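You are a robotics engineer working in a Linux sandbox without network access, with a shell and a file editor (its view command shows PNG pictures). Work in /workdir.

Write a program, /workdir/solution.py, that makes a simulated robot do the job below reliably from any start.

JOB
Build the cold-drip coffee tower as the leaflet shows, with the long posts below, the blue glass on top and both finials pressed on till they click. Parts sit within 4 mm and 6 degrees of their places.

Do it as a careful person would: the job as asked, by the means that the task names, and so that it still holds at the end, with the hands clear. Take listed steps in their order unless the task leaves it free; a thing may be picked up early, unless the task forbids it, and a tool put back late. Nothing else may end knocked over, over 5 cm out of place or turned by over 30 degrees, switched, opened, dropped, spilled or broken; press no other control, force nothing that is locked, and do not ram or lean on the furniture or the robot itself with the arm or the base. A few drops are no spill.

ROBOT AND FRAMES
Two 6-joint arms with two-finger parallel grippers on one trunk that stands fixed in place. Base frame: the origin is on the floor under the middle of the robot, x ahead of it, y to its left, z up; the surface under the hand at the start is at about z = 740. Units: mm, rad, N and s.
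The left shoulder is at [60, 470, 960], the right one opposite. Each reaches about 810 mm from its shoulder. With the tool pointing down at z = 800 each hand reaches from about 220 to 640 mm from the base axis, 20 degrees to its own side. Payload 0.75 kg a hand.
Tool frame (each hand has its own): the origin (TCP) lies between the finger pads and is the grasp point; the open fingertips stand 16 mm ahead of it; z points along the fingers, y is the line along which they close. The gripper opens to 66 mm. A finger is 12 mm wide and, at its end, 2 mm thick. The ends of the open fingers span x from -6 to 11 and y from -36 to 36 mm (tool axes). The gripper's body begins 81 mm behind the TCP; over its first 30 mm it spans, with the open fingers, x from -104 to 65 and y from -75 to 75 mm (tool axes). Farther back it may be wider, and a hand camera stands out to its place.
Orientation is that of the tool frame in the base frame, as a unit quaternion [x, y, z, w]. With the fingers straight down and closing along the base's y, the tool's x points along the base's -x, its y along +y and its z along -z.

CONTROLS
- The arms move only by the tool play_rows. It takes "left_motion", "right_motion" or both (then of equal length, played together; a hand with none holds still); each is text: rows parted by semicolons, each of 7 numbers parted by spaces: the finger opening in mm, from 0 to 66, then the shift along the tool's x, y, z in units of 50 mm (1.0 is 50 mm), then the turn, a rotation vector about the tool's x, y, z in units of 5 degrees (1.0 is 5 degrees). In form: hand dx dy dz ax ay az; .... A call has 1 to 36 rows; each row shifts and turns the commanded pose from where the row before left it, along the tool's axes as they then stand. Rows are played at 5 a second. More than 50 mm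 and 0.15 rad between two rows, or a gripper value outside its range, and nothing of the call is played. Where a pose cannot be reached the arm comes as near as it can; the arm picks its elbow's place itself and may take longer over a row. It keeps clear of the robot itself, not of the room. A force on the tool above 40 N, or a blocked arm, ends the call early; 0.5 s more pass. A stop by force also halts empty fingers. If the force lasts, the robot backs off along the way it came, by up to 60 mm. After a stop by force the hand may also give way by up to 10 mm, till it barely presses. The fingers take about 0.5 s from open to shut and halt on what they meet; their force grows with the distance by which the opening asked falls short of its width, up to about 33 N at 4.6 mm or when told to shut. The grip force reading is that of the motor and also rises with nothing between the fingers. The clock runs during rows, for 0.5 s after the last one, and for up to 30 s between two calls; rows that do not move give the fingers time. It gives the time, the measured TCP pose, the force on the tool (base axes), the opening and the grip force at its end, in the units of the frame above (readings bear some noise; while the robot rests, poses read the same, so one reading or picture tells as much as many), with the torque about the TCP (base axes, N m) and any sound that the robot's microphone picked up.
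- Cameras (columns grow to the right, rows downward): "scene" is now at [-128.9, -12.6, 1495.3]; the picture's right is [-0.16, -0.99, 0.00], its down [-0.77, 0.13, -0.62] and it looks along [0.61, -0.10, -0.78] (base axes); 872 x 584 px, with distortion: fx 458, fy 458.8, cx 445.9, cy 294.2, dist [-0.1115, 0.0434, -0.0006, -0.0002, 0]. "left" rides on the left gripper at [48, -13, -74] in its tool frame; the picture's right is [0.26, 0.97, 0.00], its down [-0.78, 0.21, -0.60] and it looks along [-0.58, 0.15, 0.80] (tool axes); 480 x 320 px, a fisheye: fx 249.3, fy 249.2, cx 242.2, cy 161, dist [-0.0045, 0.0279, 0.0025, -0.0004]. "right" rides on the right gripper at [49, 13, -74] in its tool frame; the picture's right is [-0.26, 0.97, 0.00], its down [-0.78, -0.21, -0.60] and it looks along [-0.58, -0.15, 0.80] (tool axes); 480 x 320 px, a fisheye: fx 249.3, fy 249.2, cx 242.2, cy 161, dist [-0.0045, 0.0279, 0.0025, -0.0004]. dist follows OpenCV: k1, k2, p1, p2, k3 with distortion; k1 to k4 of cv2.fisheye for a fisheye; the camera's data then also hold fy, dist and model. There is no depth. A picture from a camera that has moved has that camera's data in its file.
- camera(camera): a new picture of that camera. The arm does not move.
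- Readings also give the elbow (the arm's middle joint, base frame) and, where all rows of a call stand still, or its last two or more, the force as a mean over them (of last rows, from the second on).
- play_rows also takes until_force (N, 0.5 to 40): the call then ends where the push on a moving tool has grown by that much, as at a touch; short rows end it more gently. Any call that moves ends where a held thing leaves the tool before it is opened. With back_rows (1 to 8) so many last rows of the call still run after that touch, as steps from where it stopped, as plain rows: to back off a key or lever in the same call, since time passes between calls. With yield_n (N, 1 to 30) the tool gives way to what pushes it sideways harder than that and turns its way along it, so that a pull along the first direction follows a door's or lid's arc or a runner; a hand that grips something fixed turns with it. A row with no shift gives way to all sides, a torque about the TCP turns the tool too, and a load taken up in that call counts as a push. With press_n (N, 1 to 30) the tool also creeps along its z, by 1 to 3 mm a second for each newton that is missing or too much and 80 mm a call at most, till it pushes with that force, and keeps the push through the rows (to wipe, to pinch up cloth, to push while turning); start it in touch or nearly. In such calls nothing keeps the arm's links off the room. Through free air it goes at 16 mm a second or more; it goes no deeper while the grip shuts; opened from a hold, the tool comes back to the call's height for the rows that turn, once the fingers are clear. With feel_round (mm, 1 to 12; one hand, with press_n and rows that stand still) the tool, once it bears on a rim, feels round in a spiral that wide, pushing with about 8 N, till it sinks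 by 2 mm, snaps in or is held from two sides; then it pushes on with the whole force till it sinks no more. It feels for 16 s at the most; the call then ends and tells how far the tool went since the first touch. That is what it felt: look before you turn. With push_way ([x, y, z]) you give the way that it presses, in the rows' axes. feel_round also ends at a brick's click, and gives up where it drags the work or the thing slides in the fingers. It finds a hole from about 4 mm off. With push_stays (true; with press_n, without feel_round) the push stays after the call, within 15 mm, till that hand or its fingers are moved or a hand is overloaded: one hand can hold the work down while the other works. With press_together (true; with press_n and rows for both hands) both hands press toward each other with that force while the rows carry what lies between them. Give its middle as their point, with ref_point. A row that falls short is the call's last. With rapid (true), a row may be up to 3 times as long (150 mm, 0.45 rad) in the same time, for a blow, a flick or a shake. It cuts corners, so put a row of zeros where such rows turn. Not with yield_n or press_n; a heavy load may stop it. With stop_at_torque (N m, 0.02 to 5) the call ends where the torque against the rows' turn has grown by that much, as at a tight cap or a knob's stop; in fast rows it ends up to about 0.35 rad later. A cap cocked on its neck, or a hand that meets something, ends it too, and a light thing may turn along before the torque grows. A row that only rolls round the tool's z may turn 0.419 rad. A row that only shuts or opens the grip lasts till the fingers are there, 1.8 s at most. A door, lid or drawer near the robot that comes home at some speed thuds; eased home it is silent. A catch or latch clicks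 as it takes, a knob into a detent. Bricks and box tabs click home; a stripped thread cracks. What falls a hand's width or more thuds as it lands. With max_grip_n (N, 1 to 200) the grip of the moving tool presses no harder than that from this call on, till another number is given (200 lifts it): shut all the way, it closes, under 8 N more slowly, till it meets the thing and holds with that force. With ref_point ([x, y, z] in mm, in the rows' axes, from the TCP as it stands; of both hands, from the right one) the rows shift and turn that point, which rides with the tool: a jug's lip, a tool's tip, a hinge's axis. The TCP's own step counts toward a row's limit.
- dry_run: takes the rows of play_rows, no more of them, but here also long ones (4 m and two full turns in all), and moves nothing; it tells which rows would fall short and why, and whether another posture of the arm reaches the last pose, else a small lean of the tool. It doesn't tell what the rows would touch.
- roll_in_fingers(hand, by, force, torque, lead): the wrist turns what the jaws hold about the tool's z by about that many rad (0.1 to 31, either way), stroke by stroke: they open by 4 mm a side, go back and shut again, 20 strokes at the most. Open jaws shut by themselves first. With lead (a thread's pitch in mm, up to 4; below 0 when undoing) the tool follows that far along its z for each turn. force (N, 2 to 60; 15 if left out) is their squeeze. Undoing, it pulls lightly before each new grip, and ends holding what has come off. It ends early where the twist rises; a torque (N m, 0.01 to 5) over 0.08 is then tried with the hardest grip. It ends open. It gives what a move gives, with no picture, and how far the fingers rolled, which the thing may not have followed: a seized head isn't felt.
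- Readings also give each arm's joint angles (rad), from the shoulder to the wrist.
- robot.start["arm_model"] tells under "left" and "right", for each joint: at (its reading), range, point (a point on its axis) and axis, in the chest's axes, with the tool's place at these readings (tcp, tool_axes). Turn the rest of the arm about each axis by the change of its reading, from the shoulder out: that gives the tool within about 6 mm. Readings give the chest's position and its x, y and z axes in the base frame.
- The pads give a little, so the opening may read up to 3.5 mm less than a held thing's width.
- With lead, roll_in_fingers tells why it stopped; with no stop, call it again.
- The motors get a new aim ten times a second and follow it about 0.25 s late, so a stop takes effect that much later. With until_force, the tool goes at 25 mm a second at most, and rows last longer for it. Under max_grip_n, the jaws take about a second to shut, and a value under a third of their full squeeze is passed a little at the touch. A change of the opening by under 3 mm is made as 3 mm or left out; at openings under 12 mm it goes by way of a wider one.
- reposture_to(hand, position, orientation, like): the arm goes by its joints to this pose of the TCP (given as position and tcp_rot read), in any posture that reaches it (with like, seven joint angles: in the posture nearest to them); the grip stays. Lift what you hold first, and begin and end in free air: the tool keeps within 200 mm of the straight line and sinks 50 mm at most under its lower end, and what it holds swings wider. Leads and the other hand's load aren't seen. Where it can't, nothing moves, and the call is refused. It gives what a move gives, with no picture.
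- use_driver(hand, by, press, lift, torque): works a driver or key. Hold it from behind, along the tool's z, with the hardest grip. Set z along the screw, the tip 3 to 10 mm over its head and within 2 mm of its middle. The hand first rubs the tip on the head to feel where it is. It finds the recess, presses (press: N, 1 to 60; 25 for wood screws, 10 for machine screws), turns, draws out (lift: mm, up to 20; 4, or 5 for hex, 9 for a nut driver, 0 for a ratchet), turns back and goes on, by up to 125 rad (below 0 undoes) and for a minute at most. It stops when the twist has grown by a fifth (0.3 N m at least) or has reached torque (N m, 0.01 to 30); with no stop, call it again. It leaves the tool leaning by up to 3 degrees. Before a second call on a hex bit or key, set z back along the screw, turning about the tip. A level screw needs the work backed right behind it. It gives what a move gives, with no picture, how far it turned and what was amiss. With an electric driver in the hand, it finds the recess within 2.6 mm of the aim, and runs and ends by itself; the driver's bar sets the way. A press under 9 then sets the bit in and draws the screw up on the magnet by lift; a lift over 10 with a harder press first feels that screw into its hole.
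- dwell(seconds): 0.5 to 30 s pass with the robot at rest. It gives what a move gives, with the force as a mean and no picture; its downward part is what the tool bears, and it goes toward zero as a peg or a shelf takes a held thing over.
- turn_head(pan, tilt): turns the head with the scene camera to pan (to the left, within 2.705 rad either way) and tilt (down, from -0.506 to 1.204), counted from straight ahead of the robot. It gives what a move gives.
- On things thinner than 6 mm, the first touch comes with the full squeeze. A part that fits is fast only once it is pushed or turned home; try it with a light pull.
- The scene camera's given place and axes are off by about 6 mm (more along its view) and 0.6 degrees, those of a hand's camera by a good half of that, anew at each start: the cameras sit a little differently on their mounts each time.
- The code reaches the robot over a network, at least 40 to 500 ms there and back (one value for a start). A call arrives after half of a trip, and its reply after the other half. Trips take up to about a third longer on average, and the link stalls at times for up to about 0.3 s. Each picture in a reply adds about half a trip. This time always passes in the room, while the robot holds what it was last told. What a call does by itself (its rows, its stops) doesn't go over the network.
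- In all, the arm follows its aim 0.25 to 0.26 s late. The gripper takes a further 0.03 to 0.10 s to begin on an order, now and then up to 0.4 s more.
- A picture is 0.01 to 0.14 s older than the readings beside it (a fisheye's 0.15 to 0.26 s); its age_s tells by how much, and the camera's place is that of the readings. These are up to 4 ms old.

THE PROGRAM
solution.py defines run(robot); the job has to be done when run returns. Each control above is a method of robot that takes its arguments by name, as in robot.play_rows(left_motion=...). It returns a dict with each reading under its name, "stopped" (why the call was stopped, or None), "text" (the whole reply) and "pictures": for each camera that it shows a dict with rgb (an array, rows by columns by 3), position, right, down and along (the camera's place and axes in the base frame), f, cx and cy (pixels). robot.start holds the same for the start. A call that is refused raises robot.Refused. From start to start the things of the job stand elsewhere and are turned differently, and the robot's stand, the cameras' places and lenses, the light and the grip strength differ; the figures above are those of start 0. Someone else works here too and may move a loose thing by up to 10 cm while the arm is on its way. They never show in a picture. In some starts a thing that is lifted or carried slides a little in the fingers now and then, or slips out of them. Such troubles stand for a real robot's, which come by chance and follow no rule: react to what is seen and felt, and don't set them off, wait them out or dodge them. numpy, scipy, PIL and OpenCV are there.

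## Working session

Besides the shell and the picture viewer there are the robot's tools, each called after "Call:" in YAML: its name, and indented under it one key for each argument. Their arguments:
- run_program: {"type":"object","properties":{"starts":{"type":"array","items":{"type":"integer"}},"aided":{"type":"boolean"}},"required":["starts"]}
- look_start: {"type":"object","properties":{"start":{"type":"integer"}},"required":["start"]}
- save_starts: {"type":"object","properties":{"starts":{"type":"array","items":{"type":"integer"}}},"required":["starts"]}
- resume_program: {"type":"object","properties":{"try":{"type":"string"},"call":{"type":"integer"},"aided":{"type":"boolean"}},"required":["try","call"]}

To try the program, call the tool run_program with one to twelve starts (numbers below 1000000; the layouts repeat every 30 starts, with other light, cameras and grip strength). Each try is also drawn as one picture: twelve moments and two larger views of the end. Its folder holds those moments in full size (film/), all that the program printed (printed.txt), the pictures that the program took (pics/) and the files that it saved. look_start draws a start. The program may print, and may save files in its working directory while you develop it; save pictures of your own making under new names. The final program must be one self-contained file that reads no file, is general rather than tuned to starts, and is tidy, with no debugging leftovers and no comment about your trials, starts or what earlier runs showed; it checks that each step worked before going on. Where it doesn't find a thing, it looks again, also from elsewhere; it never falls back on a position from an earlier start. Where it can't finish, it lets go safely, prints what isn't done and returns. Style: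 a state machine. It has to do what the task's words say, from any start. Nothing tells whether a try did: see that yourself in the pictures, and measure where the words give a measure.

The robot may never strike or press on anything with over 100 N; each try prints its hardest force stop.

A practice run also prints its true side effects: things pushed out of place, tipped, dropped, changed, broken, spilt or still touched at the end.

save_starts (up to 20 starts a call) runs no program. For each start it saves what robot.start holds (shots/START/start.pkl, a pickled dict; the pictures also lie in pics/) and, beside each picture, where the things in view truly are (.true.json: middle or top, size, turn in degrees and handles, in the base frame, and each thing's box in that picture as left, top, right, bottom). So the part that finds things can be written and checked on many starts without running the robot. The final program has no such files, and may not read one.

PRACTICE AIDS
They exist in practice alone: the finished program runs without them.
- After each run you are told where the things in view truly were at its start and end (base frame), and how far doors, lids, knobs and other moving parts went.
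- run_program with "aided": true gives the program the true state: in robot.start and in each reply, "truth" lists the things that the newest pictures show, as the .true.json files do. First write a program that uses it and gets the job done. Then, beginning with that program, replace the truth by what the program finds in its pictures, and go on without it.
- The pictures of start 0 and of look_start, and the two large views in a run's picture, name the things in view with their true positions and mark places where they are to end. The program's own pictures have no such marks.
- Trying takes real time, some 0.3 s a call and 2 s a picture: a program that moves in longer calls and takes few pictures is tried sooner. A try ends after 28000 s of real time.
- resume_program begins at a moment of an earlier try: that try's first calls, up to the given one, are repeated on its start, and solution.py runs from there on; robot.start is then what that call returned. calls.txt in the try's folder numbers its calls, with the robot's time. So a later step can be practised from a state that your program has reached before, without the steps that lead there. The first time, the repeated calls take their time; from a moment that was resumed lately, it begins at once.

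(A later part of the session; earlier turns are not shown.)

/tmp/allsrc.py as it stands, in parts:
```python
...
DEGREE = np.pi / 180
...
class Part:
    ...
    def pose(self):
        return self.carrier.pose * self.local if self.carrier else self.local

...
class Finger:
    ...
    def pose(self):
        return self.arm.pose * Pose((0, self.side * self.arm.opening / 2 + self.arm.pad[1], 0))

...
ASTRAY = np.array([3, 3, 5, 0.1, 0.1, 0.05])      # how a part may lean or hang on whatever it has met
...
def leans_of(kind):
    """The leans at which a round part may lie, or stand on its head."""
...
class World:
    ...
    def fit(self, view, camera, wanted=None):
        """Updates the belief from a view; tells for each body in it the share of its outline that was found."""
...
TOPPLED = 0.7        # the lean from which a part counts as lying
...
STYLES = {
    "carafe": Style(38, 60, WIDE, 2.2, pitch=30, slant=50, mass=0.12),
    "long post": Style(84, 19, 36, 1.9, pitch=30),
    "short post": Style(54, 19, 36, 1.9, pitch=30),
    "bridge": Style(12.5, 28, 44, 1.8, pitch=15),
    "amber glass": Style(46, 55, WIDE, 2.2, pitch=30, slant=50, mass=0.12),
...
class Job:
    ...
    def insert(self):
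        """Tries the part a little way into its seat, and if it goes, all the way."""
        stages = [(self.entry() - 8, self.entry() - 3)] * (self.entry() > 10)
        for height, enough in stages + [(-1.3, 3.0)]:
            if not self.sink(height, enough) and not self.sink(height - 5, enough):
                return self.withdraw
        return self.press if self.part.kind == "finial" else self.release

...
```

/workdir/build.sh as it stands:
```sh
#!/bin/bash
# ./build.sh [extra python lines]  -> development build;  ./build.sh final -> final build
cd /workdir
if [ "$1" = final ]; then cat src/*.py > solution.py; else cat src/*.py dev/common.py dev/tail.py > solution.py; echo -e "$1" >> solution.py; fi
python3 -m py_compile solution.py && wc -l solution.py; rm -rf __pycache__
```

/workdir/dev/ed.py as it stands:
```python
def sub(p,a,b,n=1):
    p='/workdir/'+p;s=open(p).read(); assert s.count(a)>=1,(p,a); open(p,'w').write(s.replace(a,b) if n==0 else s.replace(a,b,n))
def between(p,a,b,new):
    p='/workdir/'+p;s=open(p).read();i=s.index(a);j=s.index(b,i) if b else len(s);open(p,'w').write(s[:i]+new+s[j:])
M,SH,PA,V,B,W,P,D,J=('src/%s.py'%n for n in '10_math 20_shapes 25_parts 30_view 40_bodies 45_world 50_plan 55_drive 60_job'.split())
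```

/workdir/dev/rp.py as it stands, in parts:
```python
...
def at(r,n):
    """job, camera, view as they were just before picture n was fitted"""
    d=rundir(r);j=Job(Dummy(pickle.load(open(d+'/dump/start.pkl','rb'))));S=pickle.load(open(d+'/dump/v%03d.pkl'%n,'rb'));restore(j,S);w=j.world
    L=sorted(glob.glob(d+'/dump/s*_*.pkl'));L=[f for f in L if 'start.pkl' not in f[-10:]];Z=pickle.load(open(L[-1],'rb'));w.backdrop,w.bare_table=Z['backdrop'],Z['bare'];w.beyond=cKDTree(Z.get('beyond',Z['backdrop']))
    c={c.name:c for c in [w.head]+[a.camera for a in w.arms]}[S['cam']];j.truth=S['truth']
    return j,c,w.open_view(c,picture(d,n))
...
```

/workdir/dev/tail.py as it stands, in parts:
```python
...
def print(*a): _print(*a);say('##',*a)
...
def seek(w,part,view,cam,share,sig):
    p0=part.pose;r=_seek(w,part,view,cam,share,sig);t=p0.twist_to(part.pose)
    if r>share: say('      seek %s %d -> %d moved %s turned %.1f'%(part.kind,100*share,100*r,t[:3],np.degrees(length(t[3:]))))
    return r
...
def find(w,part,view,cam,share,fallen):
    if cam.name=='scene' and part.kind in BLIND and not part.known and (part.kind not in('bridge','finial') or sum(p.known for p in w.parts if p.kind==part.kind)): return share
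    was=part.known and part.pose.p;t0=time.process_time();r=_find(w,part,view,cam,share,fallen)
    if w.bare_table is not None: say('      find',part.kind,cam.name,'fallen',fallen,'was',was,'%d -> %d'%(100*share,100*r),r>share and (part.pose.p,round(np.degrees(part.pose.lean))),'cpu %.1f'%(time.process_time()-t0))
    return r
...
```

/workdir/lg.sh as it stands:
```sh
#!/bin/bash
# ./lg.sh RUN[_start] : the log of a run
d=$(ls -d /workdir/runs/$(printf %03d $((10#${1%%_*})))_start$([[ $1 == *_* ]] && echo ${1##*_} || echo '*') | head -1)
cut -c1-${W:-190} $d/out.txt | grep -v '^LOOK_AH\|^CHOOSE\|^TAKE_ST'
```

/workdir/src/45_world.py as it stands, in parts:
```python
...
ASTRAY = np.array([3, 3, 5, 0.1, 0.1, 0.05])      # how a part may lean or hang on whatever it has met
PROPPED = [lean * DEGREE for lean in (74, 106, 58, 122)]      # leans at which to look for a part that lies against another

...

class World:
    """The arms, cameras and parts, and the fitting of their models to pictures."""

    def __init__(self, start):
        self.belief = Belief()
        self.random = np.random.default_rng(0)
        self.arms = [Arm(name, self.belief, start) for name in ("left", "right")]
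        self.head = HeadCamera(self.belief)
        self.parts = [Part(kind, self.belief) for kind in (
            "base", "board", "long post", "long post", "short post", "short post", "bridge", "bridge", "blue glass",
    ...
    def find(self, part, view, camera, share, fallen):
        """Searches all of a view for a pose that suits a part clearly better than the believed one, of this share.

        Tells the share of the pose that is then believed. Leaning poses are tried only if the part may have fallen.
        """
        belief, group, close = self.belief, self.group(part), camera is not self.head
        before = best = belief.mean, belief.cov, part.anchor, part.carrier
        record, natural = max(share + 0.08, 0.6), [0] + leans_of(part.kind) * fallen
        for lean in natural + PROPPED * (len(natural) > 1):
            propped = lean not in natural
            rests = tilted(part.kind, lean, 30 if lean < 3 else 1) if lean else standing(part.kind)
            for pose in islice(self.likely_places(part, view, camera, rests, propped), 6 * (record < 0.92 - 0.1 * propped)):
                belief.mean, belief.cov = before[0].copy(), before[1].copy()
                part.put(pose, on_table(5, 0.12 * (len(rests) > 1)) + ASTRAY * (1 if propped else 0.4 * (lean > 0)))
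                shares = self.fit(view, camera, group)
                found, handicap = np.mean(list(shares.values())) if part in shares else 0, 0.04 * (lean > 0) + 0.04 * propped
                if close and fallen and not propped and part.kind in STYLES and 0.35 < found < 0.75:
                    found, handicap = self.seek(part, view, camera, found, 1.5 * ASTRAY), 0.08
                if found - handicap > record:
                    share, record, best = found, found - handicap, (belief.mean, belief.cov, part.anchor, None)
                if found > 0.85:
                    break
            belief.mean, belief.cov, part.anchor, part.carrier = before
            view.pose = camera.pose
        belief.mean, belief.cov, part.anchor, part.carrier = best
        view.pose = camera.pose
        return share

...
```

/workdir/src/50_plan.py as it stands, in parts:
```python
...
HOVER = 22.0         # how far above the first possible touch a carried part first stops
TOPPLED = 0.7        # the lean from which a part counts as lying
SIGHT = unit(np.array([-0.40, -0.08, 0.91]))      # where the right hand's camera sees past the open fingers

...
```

```bash
cd /workdir && export OMP_NUM_THREADS=1 && python3 - <<'E'
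import sys;sys.path.insert(0,'dev')
from ed import *
sub(W,'''class World:
''','''def rarity(lean):
    """By how much a pose with this lean has to suit a picture better than an upright one."""
    return 0.04 * (lean > TOPPLED) + 0.14 * (lean > 160 * DEGREE)


class World:
''')
sub(W,'''        record, natural = max(share + 0.08, 0.6), [0] + leans_of(part.kind) * fallen
''','''        record = max(share + 0.08 - (rarity(part.pose.lean) if part.known else 0), 0.6)
        natural = [0] + leans_of(part.kind) * fallen
''')
sub(W,'''                found, handicap = np.mean(list(shares.values())) if part in shares else 0, 0.04 * (lean > 0) + 0.04 * propped
                if close and fallen and not propped and part.kind in STYLES and 0.35 < found < 0.75:
                    found, handicap = self.seek(part, view, camera, found, 1.5 * ASTRAY), 0.08
''','''                found, handicap = np.mean(list(shares.values())) if part in shares else 0, rarity(lean) + 0.04 * propped
                if close and fallen and not propped and part.kind in STYLES and 0.35 < found < 0.75:
                    found, handicap = self.seek(part, view, camera, found, 1.5 * ASTRAY), max(handicap, 0.08)
''')
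sub(P,'''TOPPLED = 0.7        # the lean from which a part counts as lying
''','')
sub(W,'''PROPPED = [''','''TOPPLED = 0.7        # the lean from which a part counts as lying
PROPPED = [''')
E
./build.sh "" ; cat dev/rp.py; cat > dev/t35.py <<'E'
from rp import *
for n in (22,24):
    j,c,v=at('48_10',n);w=j.world;p=w.parts[11];sh=w.fit(v,c);print(n,np.degrees(p.pose.lean),sh.get(p));s=w.find(p,v,c,sh.get(p,0),True);print('  ->',s,p.middle,np.degrees(p.pose.lean))
E
cd dev; python3 t35.py
```

```text
2443 solution.py
from lib import *
_t=open('/workdir/dev/tail.py').read();exec(_t[_t.index('def state_of'):_t.index('def keep')])
def rundir(r): return sorted(glob.glob('/workdir/runs/%03d_start%s'%(int(str(r).split('_')[0]),(str(r).split('_')+['*'])[1])))[0]
def picture(d,n):
    f=[f for f in sorted(glob.glob(d+'/pics/*.png')) if '/000_' not in f][::-1][[int(f[-7:-4]) for f in sorted(glob.glob(d+'/dump/v*.pkl'))][::-1].index(n)];p=json.load(open(f[:-3]+'json'));p['rgb']=cv2.imread(f)[...,::-1].copy();return p
class Dummy:
    def __init__(s,st): s.start=st
def at(r,n):
    """job, camera, view as they were just before picture n was fitted"""
    d=rundir(r);j=Job(Dummy(pickle.load(open(d+'/dump/start.pkl','rb'))));S=pickle.load(open(d+'/dump/v%03d.pkl'%n,'rb'));restore(j,S);w=j.world
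    L=sorted(glob.glob(d+'/dump/s*_*.pkl'));L=[f for f in L if 'start.pkl' not in f[-10:]];Z=pickle.load(open(L[-1],'rb'));w.backdrop,w.bare_table=Z['backdrop'],Z['bare'];w.beyond=cKDTree(Z.get('beyond',Z['backdrop']))
    c={c.name:c for c in [w.head]+[a.camera for a in w.arms]}[S['cam']];j.truth=S['truth']
    return j,c,w.open_view(c,picture(d,n))
def views(r): return [int(f[-7:-4]) for f in sorted(glob.glob(rundir(r)+'/dump/v*.pkl'))]
22 0.0 0.8360655737704918
  -> 0.8360655737704918 [ 429.88 -269.81  755.  ] 0.0
24 179.26363423438485 1.0
  -> 0.9090909090909091 [ 429.36 -269.42  755.  ] 0.0
```

Call:
run_program:
  starts: [60,61,62,63,64,65,66,67,68,69,70,73]
  aided: false

```text
start 60: the program ran to its end; ended at 850 s after 409 calls; force stops 0; side effects: none; picture: runs/049_start60/film.png
truly, at the start (base frame, mm): iron tower base middle [537.0, -104.0, 759.0], turned 97.0 degrees; long post middle [537.0, 229.0, 817.0], turned -92.0 degrees; short post middle [533.0, 129.0, 797.0], turned -92.0 degrees; wooden bridge middle [295.0, 121.0, 746.0], turned -94.0 degrees; long post middle [535.0, 179.0, 817.0], turned -92.0 degrees; short post middle [531.0, 79.0, 797.0], turned -92.0 degrees; wooden bridge middle [416.0, 106.0, 746.0], turned -71.0 degrees; small carafe middle [397.0, -294.0, 778.0], turned 38.0 degrees; amber brewing glass middle [386.0, -93.0, 769.0], turned -8.0 degrees; stemmed filter middle [268.0, -141.0, 774.0], turned -63.0 degrees; blue water glass middle [509.0, -544.0, 780.0], turned -85.0 degrees; wooden lid middle [609.0, -340.0, 755.0], turned -76.0 degrees; brass finial middle [302.0, -371.0, 752.0], turned 13.0 degrees; brass finial middle [291.0, -248.0, 752.0], turned 138.0 degrees; coffee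 tower leaflet middle [790.0, -384.0, 873.0], turned -94.0 degrees; peg board middle [534.0, 154.0, 752.0], turned -92.0 degrees
truly, at the end (base frame, mm): iron tower base middle [537.0, -104.0, 759.0], turned 97.0 degrees; long post middle [546.0, -171.0, 827.0], turned -131.0 degrees; short post middle [546.0, -171.0, 924.0], turned -160.0 degrees; wooden bridge middle [538.0, -103.0, 871.0], turned -83.0 degrees; long post middle [529.0, -36.0, 827.0], turned -153.0 degrees; short post middle [529.0, -36.0, 924.0], turned -165.0 degrees; wooden bridge middle [538.0, -104.0, 954.0], turned -83.0 degrees; small carafe middle [538.0, -104.0, 798.0], turned 46.0 degrees; amber brewing glass middle [537.0, -104.0, 886.0], turned -18.0 degrees; stemmed filter middle [537.0, -104.0, 895.0], turned -86.0 degrees; blue water glass middle [539.0, -104.0, 980.0], turned -42.0 degrees; wooden lid middle [539.0, -104.0, 1028.0], turned -32.0 degrees; brass finial middle [546.0, -171.0, 973.0], turned -63.0 degrees; brass finial middle [529.0, -36.0, 973.0], turned 18.0 degrees; juice beaker middle [395.0, 755.0, 773.0], turned -90.0 degrees; auger middle [390.0, 845.0, 778.0], turned -90.0 degrees
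trouble: the filter is not where it was
the tower is built

start 61: the program ran to its end; ended at 647 s after 349 calls; force stops 0; side effects: none; picture: runs/049_start61/film.png
truly, at the start (base frame, mm): iron tower base middle [538.0, 94.0, 759.0], turned -157.0 degrees; long post middle [592.0, 385.0, 817.0], turned -71.0 degrees; short post middle [625.0, 291.0, 797.0], turned -71.0 degrees; wooden bridge middle [322.0, 333.0, 746.0], turned 105.0 degrees; long post middle [608.0, 338.0, 817.0], turned -71.0 degrees; short post middle [641.0, 243.0, 797.0], turned -71.0 degrees; wooden bridge middle [481.0, 331.0, 746.0], turned -85.0 degrees; small carafe middle [608.0, -275.0, 778.0], turned -179.0 degrees; amber brewing glass middle [386.0, -134.0, 769.0], turned -14.0 degrees; stemmed filter middle [441.0, -325.0, 774.0], turned 101.0 degrees; blue water glass middle [581.0, -86.0, 780.0], turned -54.0 degrees; wooden lid middle [363.0, 22.0, 755.0], turned 29.0 degrees; brass finial middle [312.0, 157.0, 752.0], turned -140.0 degrees; brass finial middle [455.0, -89.0, 752.0], turned 172.0 degrees; peg board middle [617.0, 314.0, 752.0], turned -71.0 degrees
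truly, at the end (base frame, mm): iron tower base middle [538.0, 94.0, 759.0], turned -157.0 degrees; long post middle [601.0, 120.0, 827.0], turned -96.0 degrees; short post middle [601.0, 120.0, 924.0], turned -86.0 degrees; wooden bridge middle [539.0, 94.0, 954.0], turned 23.0 degrees; long post middle [476.0, 67.0, 827.0], turned -103.0 degrees; short post middle [476.0, 67.0, 924.0], turned -90.0 degrees; wooden bridge middle [539.0, 94.0, 871.0], turned 23.0 degrees; small carafe middle [539.0, 94.0, 798.0], turned -83.0 degrees; amber brewing glass middle [540.0, 94.0, 886.0], turned 15.0 degrees; stemmed filter middle [539.0, 95.0, 895.0], turned 125.0 degrees; blue water glass middle [540.0, 95.0, 980.0], turned -55.0 degrees; wooden lid middle [539.0, 95.0, 1028.0], turned 28.0 degrees; brass finial middle [476.0, 67.0, 973.0], turned -92.0 degrees; brass finial middle [601.0, 120.0, 973.0], turned -177.0 degrees
the tower is built

start 62: the program ran to its end; ended at 803 s after 382 calls; force stops 0; side effects: none; picture: runs/049_start62/film.png
truly, at the start (base frame, mm): iron tower base middle [450.0, -196.0, 759.0], turned -18.0 degrees; long post middle [532.0, 154.0, 817.0], turned -84.0 degrees; short post middle [543.0, 55.0, 797.0], turned -84.0 degrees; wooden bridge middle [263.0, 50.0, 746.0], turned -93.0 degrees; long post middle [538.0, 105.0, 817.0], turned -84.0 degrees; short post middle [549.0, 5.0, 797.0], turned -84.0 degrees; wooden bridge middle [428.0, 84.0, 746.0], turned -87.0 degrees; small carafe middle [240.0, -469.0, 778.0], turned 84.0 degrees; amber brewing glass middle [540.0, -321.0, 769.0], turned -90.0 degrees; stemmed filter middle [628.0, -129.0, 774.0], turned 171.0 degrees; blue water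 glass middle [494.0, -500.0, 780.0], turned -103.0 degrees; wooden lid middle [326.0, -345.0, 755.0], turned -66.0 degrees; brass finial middle [253.0, -258.0, 752.0], turned -6.0 degrees; brass finial middle [251.0, -172.0, 752.0], turned -61.0 degrees; juice beaker middle [345.0, 705.0, 773.0], turned -90.0 degrees; strainer cone middle [450.0, 745.0, 774.0], turned -90.0 degrees
truly, at the end (base frame, mm): iron tower base middle [450.0, -196.0, 759.0], turned -18.0 degrees; long post middle [515.0, -216.0, 827.0], turned -140.0 degrees; short post middle [515.0, -216.0, 924.0], turned -89.0 degrees; wooden bridge middle [451.0, -196.0, 871.0], turned 162.0 degrees; long post middle [386.0, -175.0, 827.0], turned -161.0 degrees; short post middle [386.0, -175.0, 924.0], turned -81.0 degrees; wooden bridge middle [451.0, -196.0, 954.0], turned 162.0 degrees; small carafe middle [450.0, -196.0, 798.0], turned -18.0 degrees; amber brewing glass middle [451.0, -196.0, 886.0], turned -68.0 degrees; stemmed filter middle [452.0, -195.0, 895.0], turned -177.0 degrees; blue water glass middle [451.0, -196.0, 980.0], turned -65.0 degrees; wooden lid middle [451.0, -196.0, 1028.0], turned -89.0 degrees; brass finial middle [386.0, -175.0, 973.0], turned -18.0 degrees; brass finial middle [515.0, -216.0, 973.0], turned -133.0 degrees; juice beaker middle [345.0, 705.0, 773.0], turned -90.0 degrees; auger middle [340.0, 795.0, 778.0], turned -90.0 degrees
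trouble: the bridge is not where it was
the tower is built

start 63: the program ran to its end; ended at 723 s after 394 calls; force stops 0; side effects: none; picture: runs/049_start63/film.png
truly, at the start (base frame, mm): iron tower base middle [464.0, -76.0, 759.0], turned -99.0 degrees; long post middle [652.0, 256.0, 817.0], turned -116.0 degrees; short post middle [609.0, 166.0, 797.0], turned -116.0 degrees; wooden bridge middle [305.0, -99.0, 746.0], turned -79.0 degrees; long post middle [630.0, 211.0, 817.0], turned -116.0 degrees; short post middle [587.0, 121.0, 797.0], turned -116.0 degrees; wooden bridge middle [390.0, 194.0, 746.0], turned -129.0 degrees; small carafe middle [414.0, -465.0, 778.0], turned -100.0 degrees; amber brewing glass middle [560.0, -432.0, 769.0], turned 72.0 degrees; stemmed filter middle [400.0, -223.0, 774.0], turned -1.0 degrees; blue water glass middle [599.0, -181.0, 780.0], turned -73.0 degrees; wooden lid middle [334.0, -370.0, 755.0], turned -122.0 degrees; brass finial middle [632.0, -114.0, 752.0], turned -93.0 degrees; brass finial middle [344.0, 49.0, 752.0], turned -169.0 degrees; juice beaker middle [395.0, 805.0, 773.0], turned -90.0 degrees; strainer cone middle [500.0, 845.0, 774.0], turned -90.0 degrees
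truly, at the end (base frame, mm): iron tower base middle [464.0, -76.0, 759.0], turned -99.0 degrees; long post middle [454.0, -143.0, 827.0], turned -102.0 degrees; short post middle [454.0, -143.0, 924.0], turned -81.0 degrees; wooden bridge middle [464.0, -76.0, 871.0], turned -99.0 degrees; long post middle [475.0, -9.0, 827.0], turned -139.0 degrees; short post middle [475.0, -8.0, 924.0], turned -129.0 degrees; wooden bridge middle [465.0, -76.0, 954.0], turned -99.0 degrees; small carafe middle [465.0, -77.0, 798.0], turned -61.0 degrees; amber brewing glass middle [464.0, -76.0, 886.0], turned 111.0 degrees; stemmed filter middle [465.0, -77.0, 895.0], turned 8.0 degrees; blue water glass middle [466.0, -75.0, 980.0], turned -51.0 degrees; wooden lid middle [466.0, -76.0, 1028.0], turned 164.0 degrees; brass finial middle [475.0, -8.0, 973.0], turned -83.0 degrees; brass finial middle [454.0, -143.0, 973.0], turned 140.0 degrees; juice beaker middle [395.0, 805.0, 773.0], turned -90.0 degrees
the tower is built

start 64: the program ran to its end; ended at 795 s after 405 calls; force stops 0; side effects: none; picture: runs/049_start64/film.png
truly, at the start (base frame, mm): iron tower base middle [436.0, -151.0, 759.0], turned -94.0 degrees; long post middle [407.0, 208.0, 817.0], turned -59.0 degrees; short post middle [459.0, 122.0, 797.0], turned -59.0 degrees; wooden bridge middle [290.0, -87.0, 746.0], turned -90.0 degrees; long post middle [433.0, 165.0, 817.0], turned -59.0 degrees; short post middle [485.0, 79.0, 797.0], turned -59.0 degrees; wooden bridge middle [631.0, 153.0, 746.0], turned -64.0 degrees; small carafe middle [578.0, -216.0, 778.0], turned 96.0 degrees; amber brewing glass middle [515.0, -503.0, 769.0], turned 147.0 degrees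; stemmed filter middle [293.0, 121.0, 774.0], turned 4.0 degrees; blue water glass middle [344.0, -324.0, 780.0], turned 134.0 degrees; wooden lid middle [551.0, -385.0, 755.0], turned 78.0 degrees; brass finial middle [306.0, 240.0, 752.0], turned -98.0 degrees; brass finial middle [331.0, -208.0, 752.0], turned -173.0 degrees; peg board middle [446.0, 143.0, 752.0], turned -59.0 degrees
truly, at the end (base frame, mm): iron tower base middle [436.0, -151.0, 759.0], turned -94.0 degrees; long post middle [441.0, -83.0, 827.0], turned -51.0 degrees; short post middle [432.0, -219.0, 924.0], turned -92.0 degrees; wooden bridge middle [437.0, -151.0, 871.0], turned -93.0 degrees; long post middle [432.0, -219.0, 827.0], turned -63.0 degrees; short post middle [441.0, -83.0, 924.0], turned -69.0 degrees; wooden bridge middle [436.0, -151.0, 954.0], turned -94.0 degrees; small carafe middle [437.0, -151.0, 798.0], turned 116.0 degrees; amber brewing glass middle [437.0, -152.0, 886.0], turned -169.0 degrees; stemmed filter middle [438.0, -153.0, 895.0], turned -26.0 degrees; blue water glass middle [436.0, -151.0, 980.0], turned 148.0 degrees; wooden lid middle [436.0, -151.0, 1028.0], turned 110.0 degrees; brass finial middle [432.0, -219.0, 973.0], turned -143.0 degrees; brass finial middle [441.0, -83.0, 973.0], turned 153.0 degrees; juice beaker middle [395.0, 805.0, 773.0], turned -90.0 degrees
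the tower is built

start 65: the program ran to its end; ended at 660 s after 356 calls; force stops 0; side effects: none; picture: runs/049_start65/film.png
truly, at the start (base frame, mm): iron tower base middle [395.0, -21.0, 759.0], turned 38.0 degrees; long post middle [560.0, 210.0, 817.0], turned -73.0 degrees; short post middle [590.0, 115.0, 797.0], turned -73.0 degrees; wooden bridge middle [265.0, 199.0, 746.0], turned -77.0 degrees; long post middle [575.0, 162.0, 817.0], turned -73.0 degrees; short post middle [604.0, 67.0, 797.0], turned -73.0 degrees; wooden bridge middle [385.0, 245.0, 746.0], turned -99.0 degrees; small carafe middle [339.0, -453.0, 778.0], turned 122.0 degrees; amber brewing glass middle [409.0, -291.0, 769.0], turned -44.0 degrees; stemmed filter middle [299.0, -304.0, 774.0], turned 169.0 degrees; blue water glass middle [517.0, -177.0, 780.0], turned 174.0 degrees; wooden lid middle [236.0, -181.0, 755.0], turned -50.0 degrees; brass finial middle [235.0, 39.0, 752.0], turned 99.0 degrees; brass finial middle [569.0, -16.0, 752.0], turned 87.0 degrees; peg board middle [582.0, 139.0, 752.0], turned -73.0 degrees
truly, at the end (base frame, mm): iron tower base middle [395.0, -21.0, 759.0], turned 38.0 degrees; long post middle [449.0, 21.0, 827.0], turned -91.0 degrees; short post middle [341.0, -64.0, 924.0], turned -100.0 degrees; wooden bridge middle [396.0, -21.0, 871.0], turned -142.0 degrees; long post middle [341.0, -63.0, 827.0], turned -103.0 degrees; short post middle [449.0, 21.0, 924.0], turned -82.0 degrees; wooden bridge middle [395.0, -21.0, 954.0], turned -141.0 degrees; small carafe middle [396.0, -21.0, 798.0], turned 173.0 degrees; amber brewing glass middle [396.0, -22.0, 886.0], turned -23.0 degrees; stemmed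 filter middle [397.0, -22.0, 895.0], turned -176.0 degrees; blue water glass middle [395.0, -21.0, 980.0], turned -171.0 degrees; wooden lid middle [395.0, -20.0, 1028.0], turned -101.0 degrees; brass finial middle [341.0, -64.0, 973.0], turned 16.0 degrees; brass finial middle [449.0, 21.0, 973.0], turned 84.0 degrees; juice beaker middle [345.0, 855.0, 773.0], turned -90.0 degrees
the tower is built

start 66: the program ran to its end; ended at 937 s after 445 calls; force stops 0; side effects: none; picture: runs/049_start66/film.png
truly, at the start (base frame, mm): iron tower base middle [517.0, -118.0, 759.0], turned -83.0 degrees; long post middle [583.0, 222.0, 817.0], turned -74.0 degrees; short post middle [611.0, 126.0, 797.0], turned -74.0 degrees; wooden bridge middle [335.0, 99.0, 746.0], turned 92.0 degrees; long post middle [597.0, 174.0, 817.0], turned -74.0 degrees; short post middle [625.0, 78.0, 797.0], turned -74.0 degrees; wooden bridge middle [466.0, 130.0, 746.0], turned -103.0 degrees; small carafe middle [490.0, -378.0, 778.0], turned -179.0 degrees; amber brewing glass middle [650.0, -160.0, 769.0], turned -139.0 degrees; stemmed filter middle [374.0, -98.0, 774.0], turned -67.0 degrees; blue water glass middle [643.0, -253.0, 780.0], turned 98.0 degrees; wooden lid middle [370.0, -486.0, 755.0], turned 87.0 degrees; brass finial middle [410.0, -187.0, 752.0], turned 80.0 degrees; brass finial middle [529.0, -313.0, 752.0], turned -113.0 degrees; juice beaker middle [395.0, 755.0, 773.0], turned -90.0 degrees; auger middle [390.0, 845.0, 778.0], turned -90.0 degrees
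truly, at the end (base frame, mm): iron tower base middle [517.0, -118.0, 759.0], turned -83.0 degrees; long post middle [525.0, -185.0, 827.0], turned -120.0 degrees; short post middle [525.0, -185.0, 924.0], turned -135.0 degrees; wooden bridge middle [518.0, -117.0, 871.0], turned 97.0 degrees; long post middle [509.0, -50.0, 827.0], turned -107.0 degrees; short post middle [510.0, -50.0, 924.0], turned -89.0 degrees; wooden bridge middle [518.0, -118.0, 954.0], turned -83.0 degrees; small carafe middle [517.0, -118.0, 798.0], turned -154.0 degrees; amber brewing glass middle [518.0, -117.0, 886.0], turned -92.0 degrees; stemmed filter middle [519.0, -117.0, 895.0], turned -78.0 degrees; blue water glass middle [519.0, -118.0, 980.0], turned 105.0 degrees; wooden lid middle [518.0, -117.0, 1028.0], turned 116.0 degrees; brass finial middle [510.0, -50.0, 973.0], turned 87.0 degrees; brass finial middle [525.0, -185.0, 973.0], turned -100.0 degrees; juice beaker middle [395.0, 755.0, 773.0], turned -90.0 degrees; auger middle [390.0, 845.0, 778.0], turned -90.0 degrees
trouble: the right arm stopped: stopped in row 5 (right hand): the held thing left the tool; the commanded pose is now the measured one
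the tower is built

start 67: the program ran to its end; ended at 652 s after 378 calls; force stops 0; side effects: none; picture: runs/049_start67/film.png
truly, at the start (base frame, mm): iron tower base middle [550.0, -36.0, 759.0], turned 11.0 degrees; long post middle [562.0, 240.0, 817.0], turned -99.0 degrees; short post middle [545.0, 141.0, 797.0], turned -99.0 degrees; wooden bridge middle [275.0, 154.0, 746.0], turned -82.0 degrees; long post middle [553.0, 190.0, 817.0], turned -99.0 degrees; short post middle [537.0, 92.0, 797.0], turned -99.0 degrees; wooden bridge middle [408.0, 201.0, 746.0], turned -83.0 degrees; small carafe middle [312.0, -6.0, 778.0], turned 89.0 degrees; amber brewing glass middle [562.0, -194.0, 769.0], turned 94.0 degrees; stemmed filter middle [275.0, -243.0, 774.0], turned 83.0 degrees; blue water glass middle [296.0, -123.0, 780.0], turned 50.0 degrees; wooden lid middle [546.0, -366.0, 755.0], turned -119.0 degrees; brass finial middle [459.0, -229.0, 752.0], turned 46.0 degrees; brass finial middle [364.0, -284.0, 752.0], turned 72.0 degrees; peg board middle [549.0, 166.0, 752.0], turned -99.0 degrees
truly, at the end (base frame, mm): iron tower base middle [550.0, -36.0, 759.0], turned 11.0 degrees; long post middle [617.0, -23.0, 827.0], turned -19.0 degrees; short post middle [617.0, -23.0, 924.0], turned -109.0 degrees; wooden bridge middle [550.0, -37.0, 871.0], turned -169.0 degrees; long post middle [483.0, -50.0, 827.0], turned -121.0 degrees; short post middle [483.0, -49.0, 924.0], turned -139.0 degrees; wooden bridge middle [550.0, -37.0, 954.0], turned -169.0 degrees; small carafe middle [550.0, -37.0, 798.0], turned 64.0 degrees; amber brewing glass middle [550.0, -38.0, 886.0], turned 93.0 degrees; stemmed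 filter middle [549.0, -39.0, 895.0], turned 64.0 degrees; blue water glass middle [550.0, -36.0, 980.0], turned 31.0 degrees; wooden lid middle [550.0, -37.0, 1028.0], turned -90.0 degrees; brass finial middle [617.0, -23.0, 973.0], turned 69.0 degrees; brass finial middle [483.0, -49.0, 973.0], turned 90.0 degrees; juice beaker middle [345.0, 805.0, 773.0], turned -90.0 degrees
the tower is built

start 68: the program ran to its end; ended at 809 s after 378 calls; force stops 0; side effects: none; picture: runs/049_start68/film.png
truly, at the start (base frame, mm): iron tower base middle [421.0, -69.0, 759.0], turned -6.0 degrees; long post middle [483.0, 239.0, 817.0], turned -95.0 degrees; short post middle [475.0, 140.0, 797.0], turned -95.0 degrees; wooden bridge middle [283.0, 296.0, 746.0], turned -125.0 degrees; long post middle [479.0, 190.0, 817.0], turned -95.0 degrees; short post middle [471.0, 90.0, 797.0], turned -95.0 degrees; wooden bridge middle [603.0, 67.0, 746.0], turned 66.0 degrees; small carafe middle [379.0, -274.0, 778.0], turned -9.0 degrees; amber brewing glass middle [590.0, -154.0, 769.0], turned -89.0 degrees; stemmed filter middle [279.0, -152.0, 774.0], turned 96.0 degrees; blue water glass middle [578.0, -311.0, 780.0], turned -95.0 degrees; wooden lid middle [266.0, -346.0, 755.0], turned -24.0 degrees; brass finial middle [369.0, 123.0, 752.0], turned 21.0 degrees; brass finial middle [204.0, -191.0, 752.0], turned -51.0 degrees; peg board middle [477.0, 165.0, 752.0], turned -95.0 degrees
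truly, at the end (base frame, mm): iron tower base middle [421.0, -69.0, 759.0], turned -6.0 degrees; long post middle [353.0, -62.0, 827.0], turned -120.0 degrees; short post middle [488.0, -76.0, 924.0], turned -120.0 degrees; wooden bridge middle [422.0, -70.0, 871.0], turned -6.0 degrees; long post middle [489.0, -76.0, 827.0], turned -42.0 degrees; short post middle [354.0, -62.0, 924.0], turned -108.0 degrees; wooden bridge middle [422.0, -70.0, 954.0], turned -6.0 degrees; small carafe middle [421.0, -68.0, 798.0], turned 8.0 degrees; amber brewing glass middle [423.0, -69.0, 886.0], turned -77.0 degrees; stemmed filter middle [422.0, -70.0, 895.0], turned 90.0 degrees; blue water glass middle [421.0, -70.0, 980.0], turned -66.0 degrees; wooden lid middle [421.0, -70.0, 1028.0], turned -90.0 degrees; brass finial middle [488.0, -76.0, 973.0], turned 9.0 degrees; brass finial middle [354.0, -62.0, 973.0], turned -176.0 degrees; juice beaker middle [345.0, 805.0, 773.0], turned -90.0 degrees
the tower is built

start 69: the program ran to its end; ended at 821 s after 419 calls; force stops 0; side effects: none; picture: runs/049_start69/film.png
truly, at the start (base frame, mm): iron tower base middle [575.0, -122.0, 759.0], turned 4.0 degrees; long post middle [711.0, 161.0, 817.0], turned -130.0 degrees; short post middle [648.0, 84.0, 797.0], turned -130.0 degrees; wooden bridge middle [372.0, 84.0, 746.0], turned 104.0 degrees; long post middle [680.0, 122.0, 817.0], turned -130.0 degrees; short post middle [616.0, 45.0, 797.0], turned -130.0 degrees; wooden bridge middle [487.0, 115.0, 746.0], turned -91.0 degrees; small carafe middle [461.0, -533.0, 778.0], turned 89.0 degrees; amber brewing glass middle [506.0, -390.0, 769.0], turned 50.0 degrees; stemmed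 filter middle [485.0, -242.0, 774.0], turned 23.0 degrees; blue water glass middle [380.0, -339.0, 780.0], turned 125.0 degrees; wooden lid middle [609.0, -420.0, 755.0], turned -168.0 degrees; brass finial middle [332.0, -61.0, 752.0], turned 170.0 degrees; brass finial middle [458.0, -2.0, 752.0], turned -171.0 degrees; juice beaker middle [445.0, 755.0, 773.0], turned -90.0 degrees; auger middle [440.0, 845.0, 778.0], turned -90.0 degrees
truly, at the end (base frame, mm): iron tower base middle [575.0, -122.0, 759.0], turned 4.0 degrees; long post middle [507.0, -126.0, 827.0], turned -146.0 degrees; short post middle [507.0, -126.0, 924.0], turned -115.0 degrees; wooden bridge middle [575.0, -122.0, 871.0], turned 4.0 degrees; long post middle [643.0, -117.0, 827.0], turned 177.0 degrees; short post middle [644.0, -117.0, 924.0], turned 170.0 degrees; wooden bridge middle [575.0, -122.0, 954.0], turned -176.0 degrees; small carafe middle [576.0, -122.0, 798.0], turned 153.0 degrees; amber brewing glass middle [576.0, -122.0, 886.0], turned 84.0 degrees; stemmed filter middle [575.0, -121.0, 895.0], turned 50.0 degrees; blue water glass middle [575.0, -122.0, 980.0], turned 128.0 degrees; wooden lid middle [575.0, -121.0, 1028.0], turned -139.0 degrees; brass finial middle [644.0, -117.0, 973.0], turned 139.0 degrees; brass finial middle [507.0, -126.0, 973.0], turned -178.0 degrees; juice beaker middle [445.0, 755.0, 773.0], turned -90.0 degrees
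the tower is built

start 70: the program ran to its end; ended at 819 s after 454 calls; force stops 0; side effects: none; picture: runs/049_start70/film.png
truly, at the start (base frame, mm): iron tower base middle [577.0, -231.0, 759.0], turned -67.0 degrees; long post middle [635.0, 201.0, 817.0], turned -125.0 degrees; short post middle [578.0, 119.0, 797.0], turned -125.0 degrees; wooden bridge middle [375.0, 10.0, 746.0], turned 87.0 degrees; long post middle [606.0, 160.0, 817.0], turned -125.0 degrees; short post middle [549.0, 78.0, 797.0], turned -125.0 degrees; wooden bridge middle [395.0, 262.0, 746.0], turned 138.0 degrees; small carafe middle [501.0, -393.0, 778.0], turned -82.0 degrees; amber brewing glass middle [379.0, -377.0, 769.0], turned 31.0 degrees; stemmed filter middle [618.0, -50.0, 774.0], turned -88.0 degrees; blue water glass middle [508.0, -489.0, 780.0], turned -146.0 degrees; wooden lid middle [429.0, -268.0, 755.0], turned 145.0 degrees; brass finial middle [447.0, -172.0, 752.0], turned -65.0 degrees; brass finial middle [352.0, -207.0, 752.0], turned -44.0 degrees; peg board middle [592.0, 139.0, 752.0], turned -125.0 degrees
truly, at the end (base frame, mm): iron tower base middle [577.0, -231.0, 759.0], turned -67.0 degrees; long post middle [604.0, -293.0, 827.0], turned 143.0 degrees; short post middle [604.0, -293.0, 924.0], turned 173.0 degrees; wooden bridge middle [577.0, -231.0, 871.0], turned 113.0 degrees; long post middle [550.0, -168.0, 827.0], turned 151.0 degrees; short post middle [550.0, -168.0, 924.0], turned -121.0 degrees; wooden bridge middle [577.0, -230.0, 954.0], turned 113.0 degrees; small carafe middle [578.0, -231.0, 798.0], turned -46.0 degrees; amber brewing glass middle [576.0, -231.0, 886.0], turned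 36.0 degrees; stemmed filter middle [577.0, -230.0, 895.0], turned -101.0 degrees; blue water glass middle [577.0, -230.0, 980.0], turned -117.0 degrees; wooden lid middle [577.0, -229.0, 1028.0], turned 138.0 degrees; brass finial middle [550.0, -168.0, 973.0], turned -84.0 degrees; brass finial middle [604.0, -293.0, 973.0], turned -69.0 degrees; juice beaker middle [445.0, 755.0, 773.0], turned -90.0 degrees
trouble: the left arm stopped: stopped in row 5 (left hand): the held thing left the tool; the commanded pose is now the measured one
the tower is built

start 73: the program ran to its end; ended at 869 s after 457 calls; force stops 0; side effects: none; picture: runs/049_start73/film.png
truly, at the start (base frame, mm): iron tower base middle [458.0, -266.0, 759.0], turned -92.0 degrees; long post middle [558.0, 113.0, 817.0], turned -106.0 degrees; short post middle [530.0, 17.0, 797.0], turned -106.0 degrees; wooden bridge middle [228.0, 123.0, 746.0], turned -94.0 degrees; long post middle [544.0, 65.0, 817.0], turned -106.0 degrees; short post middle [517.0, -31.0, 797.0], turned -106.0 degrees; wooden bridge middle [393.0, 145.0, 746.0], turned -92.0 degrees; small carafe middle [547.0, -473.0, 778.0], turned 98.0 degrees; amber brewing glass middle [312.0, -219.0, 769.0], turned -85.0 degrees; stemmed filter middle [237.0, -357.0, 774.0], turned -131.0 degrees; blue water glass middle [589.0, -344.0, 780.0], turned 48.0 degrees; wooden lid middle [430.0, -446.0, 755.0], turned -101.0 degrees; brass finial middle [348.0, -344.0, 752.0], turned 122.0 degrees; brass finial middle [207.0, -21.0, 752.0], turned 132.0 degrees; juice beaker middle [345.0, 755.0, 773.0], turned -90.0 degrees; strainer cone middle [450.0, 795.0, 774.0], turned -90.0 degrees
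truly, at the end (base frame, mm): iron tower base middle [458.0, -266.0, 759.0], turned -92.0 degrees; long post middle [455.0, -334.0, 827.0], turned -164.0 degrees; short post middle [455.0, -334.0, 924.0], turned -121.0 degrees; wooden bridge middle [458.0, -266.0, 954.0], turned -92.0 degrees; long post middle [461.0, -198.0, 827.0], turned -135.0 degrees; short post middle [460.0, -199.0, 924.0], turned -115.0 degrees; wooden bridge middle [459.0, -267.0, 871.0], turned -92.0 degrees; small carafe middle [459.0, -267.0, 798.0], turned 126.0 degrees; amber brewing glass middle [458.0, -267.0, 886.0], turned -105.0 degrees; stemmed filter middle [458.0, -268.0, 895.0], turned -145.0 degrees; blue water glass middle [458.0, -265.0, 980.0], turned 16.0 degrees; wooden lid middle [459.0, -266.0, 1028.0], turned -85.0 degrees; brass finial middle [460.0, -199.0, 973.0], turned 91.0 degrees; brass finial middle [455.0, -334.0, 973.0], turned -26.0 degrees; juice beaker middle [345.0, 755.0, 773.0], turned -90.0 degrees; strainer cone middle [450.0, 795.0, 774.0], turned -90.0 degrees
trouble: the long post does not go in
trouble: the bridge is not where it was
the tower is built
```

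```bash
cd /workdir && for s in 60 61 62 63 64 65 66 67 68 69 70 73; do echo "== $s"; W=170 ./lg.sh 49_$s | grep 'seated' | grep 'amber\|filter\|blue\|lid\|carafe' | tr '\n' ';' | sed 's/   seated //g; s/  */ /g'; echo; done; W=190 ./lg.sh 49_73 | grep -B32 -A12 'does not go in' | grep -v ' mv '
```

```text
== 60
carafe [-0.3 -0. -0.2] lean 0.1;amber glass [ 0.1 0.2 -0.4] lean 0.1;filter [ 0.1 0.4 -0.8] lean 0.3;blue glass [-0. -0.1 -0.4] lean 0.2;lid [-0.5 -0.6 0.1] lean 0.3;
== 61
carafe [-0.1 0. -0.3] lean 0.3;amber glass [ 0.1 -0. -0.2] lean 0.2;filter [-0.2 0.5 -0.6] lean 0.1;blue glass [-0.1 0.4 -0.5] lean 0.2;lid [ 0.6 0.3 -0.5] lean 0.2;
== 62
carafe [-0. 0.2 -0.5] lean 0.2;amber glass [ 0.1 0.1 -0.4] lean 0.1;filter [-0.2 -0.2 0.4] lean 0.2;blue glass [0.3 0.2 0.2] lean 0.2;lid [-0. -0.1 0.1] lean 0.6;
== 63
carafe [-0.3 -0.1 -0.5] lean 0.2;amber glass [-0.3 0.3 -0.7] lean 0.2;filter [-0.4 -0. -0.8] lean 0.3;blue glass [-0.1 -0. -0.1] lean 0.5;lid [ 0.2 -0.4 0.3] lean 0.3;
== 64
carafe [ 0. 0.1 -0.3] lean 0.1;amber glass [-0.9 -0.4 -0.5] lean 0.3;filter [-0.9 -0.6 -0.3] lean 0.6;blue glass [-0. 0.9 -0.4] lean 0.2;lid [ 0.4 0.5 -0.4] lean 0.7;
== 65
carafe [ 0.1 -0.4 -0.3] lean 0.1;amber glass [ 0.2 -0.8 0.3] lean 0.3;filter [ 0.3 -0.8 0.2] lean 0.6;blue glass [-0.3 0.3 -0.1] lean 0.4;lid [0.3 0.4 0.1] lean 0.4;
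== 66
carafe [-0.3 0.1 -0.5] lean 0.1;amber glass [0.5 0.1 0.2] lean 0.1;filter [ 0.2 -0.4 0.9] lean 0.4;blue glass [-0.4 -0.1 -0.6] lean 0.2;lid [ 0.1 -0.6 0. ] lean 0.1;
== 67
carafe [-0.1 -0.2 -0.4] lean 0.1;amber glass [ 0.2 -0.9 -0.9] lean 0.2;filter [ 0.1 -0.8 -1.3] lean 0.4;blue glass [-0.1 0.1 -0.6] lean 0.3;lid [ 0.2 -0.1 -0.1] lean 0.3;
== 68
carafe [ 0.2 -0.1 -0.3] lean 0.2;amber glass [-0.7 0.7 -0.1] lean 0.2;filter [-0.6 0.4 0.3] lean 0.5;blue glass [-0.1 0.6 -0.3] lean 0.1;lid [-0.4 0.7 -0.4] lean 0.6;
== 69
carafe [ 0.1 -0.3 0. ] lean 0.0;amber glass [-0. -0.2 -0.1] lean 0.1;filter [-0.2 0.4 -0.4] lean 0.2;blue glass [-0.2 0.4 -0.2] lean 0.5;lid [-0.2 0.2 -0.2] lean 0.1;
== 70
carafe [-0.1 0. 0. ] lean 0.1;amber glass [ 0.6 0.5 -0.5] lean 0.3;filter [ 0.6 -0. 0.3] lean 0.5;blue glass [ 0.7 0.2 -0.1] lean 0.1;lid [ 1.5 -0.4 0.2] lean 0.2;
== 73
carafe [-0.3 0. -0.3] lean 0.2;amber glass [0.4 0.2 0.1] lean 0.1;filter [ 1.1 0.6 -0.3] lean 1.0;blue glass [0.4 0.4 0.1] lean 0.8;lid [1.1 0. 0.2] lean 0.3;
   84 look L long  93 off [ 0.6  2.3 17.2] (2.3) sig [0.7 0.8 0.3] lean 1.1 inhand [ 1.8  0.  -0.9] | mean 94 of 13 
WITHDRAW [1] call 84 t 174 real 474 
ALIGN [1] call 85 t 178 real 478 
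   86 look R long  80 off [ 2.1  2.4 40. ] (3.2) sig [0.9 1.1 0.3] lean 0.7 inhand [ 2.2  0.1 -1.4] | mean 90 of 10 
   87 look L long  97 off [ 2.   2.8 40.2] (3.5) sig [0.7 0.8 0.3] lean 0.7 inhand [ 2.   0.  -1.2] | mean 93 of 14 
   89 look R long  80 off [-0.5  1.4 23.2] (1.5) sig [0.7 0.7 0.3] lean 0.1 inhand [ 2.1  0.1 -1.3] | mean 90 of 10 
   90 look L long  91 off [-0.6  1.6 23.3] (1.7) sig [0.6 0.6 0.2] lean 0.1 inhand [ 2.   0.1 -1.2] | mean 93 of 13 
INSERT [1] call 90 t 181 real 497 
   92 look R long  78 off [ 0.2  1.6 17.3] (1.6) sig [0.9 1.1 0.3] lean 0.2 inhand [ 2.1  0.1 -1.4] | mean 88 of 11 
   93 look L long  97 off [-0.1  2.1 17.3] (2.1) sig [0.7 0.8 0.3] lean 0.4 inhand [ 1.8  0.1 -1.2] | mean 94 of 13 
   95 look R long  82 off [ 0.7  1.7 17.5] (1.8) sig [0.9 1.1 0.3] lean 0.1 inhand [ 1.7  0.1 -1.3] | mean 89 of 11 finge:51
   96 look L long  93 off [ 0.2  2.4 17.6] (2.4) sig [0.7 0.8 0.3] lean 0.3 inhand [ 1.4 -0.  -1. ] | mean 93 of 13 
WITHDRAW [1] call 96 t 189 real 520 
ALIGN [1] call 97 t 192 real 525 
   98 look R long  82 off [ 1.3  2.5 40.7] (2.9) sig [0.9 1.1 0.3] lean 0.1 inhand [ 1.4  0.  -1.2] | mean 91 of 10 
   99 look L long  91 off [ 1.1  3.3 40.9] (3.5) sig [0.7 0.8 0.3] lean 0.3 inhand [ 1.  -0.1 -0.9] | mean 92 of 14 
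   101 look R long  80 off [ 0.2  0.8 23.7] (0.8) sig [0.7 0.7 0.3] lean 0.2 inhand [ 1.1 -0.1 -1. ] | mean 91 of 10 
   102 look L long  95 off [ 0.1  1.  23.8] (1.0) sig [0.6 0.6 0.2] lean 0.2 inhand [ 1.1 -0.1 -0.9] | mean 94 of 13 
INSERT [1] call 102 t 196 real 541 
   104 look R long  79 off [ 1.5  1.  17.3] (1.8) sig [0.9 1.1 0.3] lean 0.8 inhand [ 1.8  0.1 -1.3] | mean 92 of 12 
   105 look L long  93 off [ 1.2  1.5 17.4] (1.9) sig [0.7 0.8 0.3] lean 1.0 inhand [ 1.6  0.  -1. ] | mean 94 of 13 
   107 look R long  82 off [ 1.4  1.6 16.8] (2.1) sig [0.9 1.1 0.3] lean 0.7 inhand [ 2.   0.1 -1.4] | mean 89 of 11 
   108 look L long  92 off [ 1.2  2.  16.9] (2.3) sig [0.7 0.8 0.3] lean 0.6 inhand [ 1.8  0.1 -1.1] | mean 95 of 13 
WITHDRAW [1] call 108 t 203 real 562 
## trouble: the long post does not go in
RECOVER [1] call 108 t 203 real 562 
   110 look R long  76 off [ 3.2  1.5 43.2] (3.6) sig [0.9 1.1 0.3] lean 1.8 inhand [ 1.4  0.1 -1.6] | mean 92 of 11 
   111 look S long  85 off [ 2.4  2.8 43.3] (3.7) sig [0.7 0.7 0.3] lean 1.3 inhand [ 0.8 -0.1 -1. ] | mean 85 of 16 bridg:2 finge:42
      find bridge scene fallen False was [388.  145.1 740. ] 2 -> 2 False cpu 0.4
COMB [1] call 111 t 207 real 575 
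   113 look L long  -1 off [ 3.   2.  44.9] (3.6) sig [0.7 0.7 0.3] lean 1.5 inhand [ 0.9 -0.1 -1. ] | mean 96 of 11 
      find bridge left fallen True was [388.  145.2 740. ] 100 -> 100 False cpu 0.0
   114 look S long  83 off [ 2.5  2.7 45. ] (3.7) sig [0.6 0.6 0.3] lean 1.3 inhand [ 0.5 -0.2 -0.6] | mean 89 of 18 finge:33
REGAIN [1] call 114 t 212 real 590 
CARRY [1] call 114 t 212 real 590 
```

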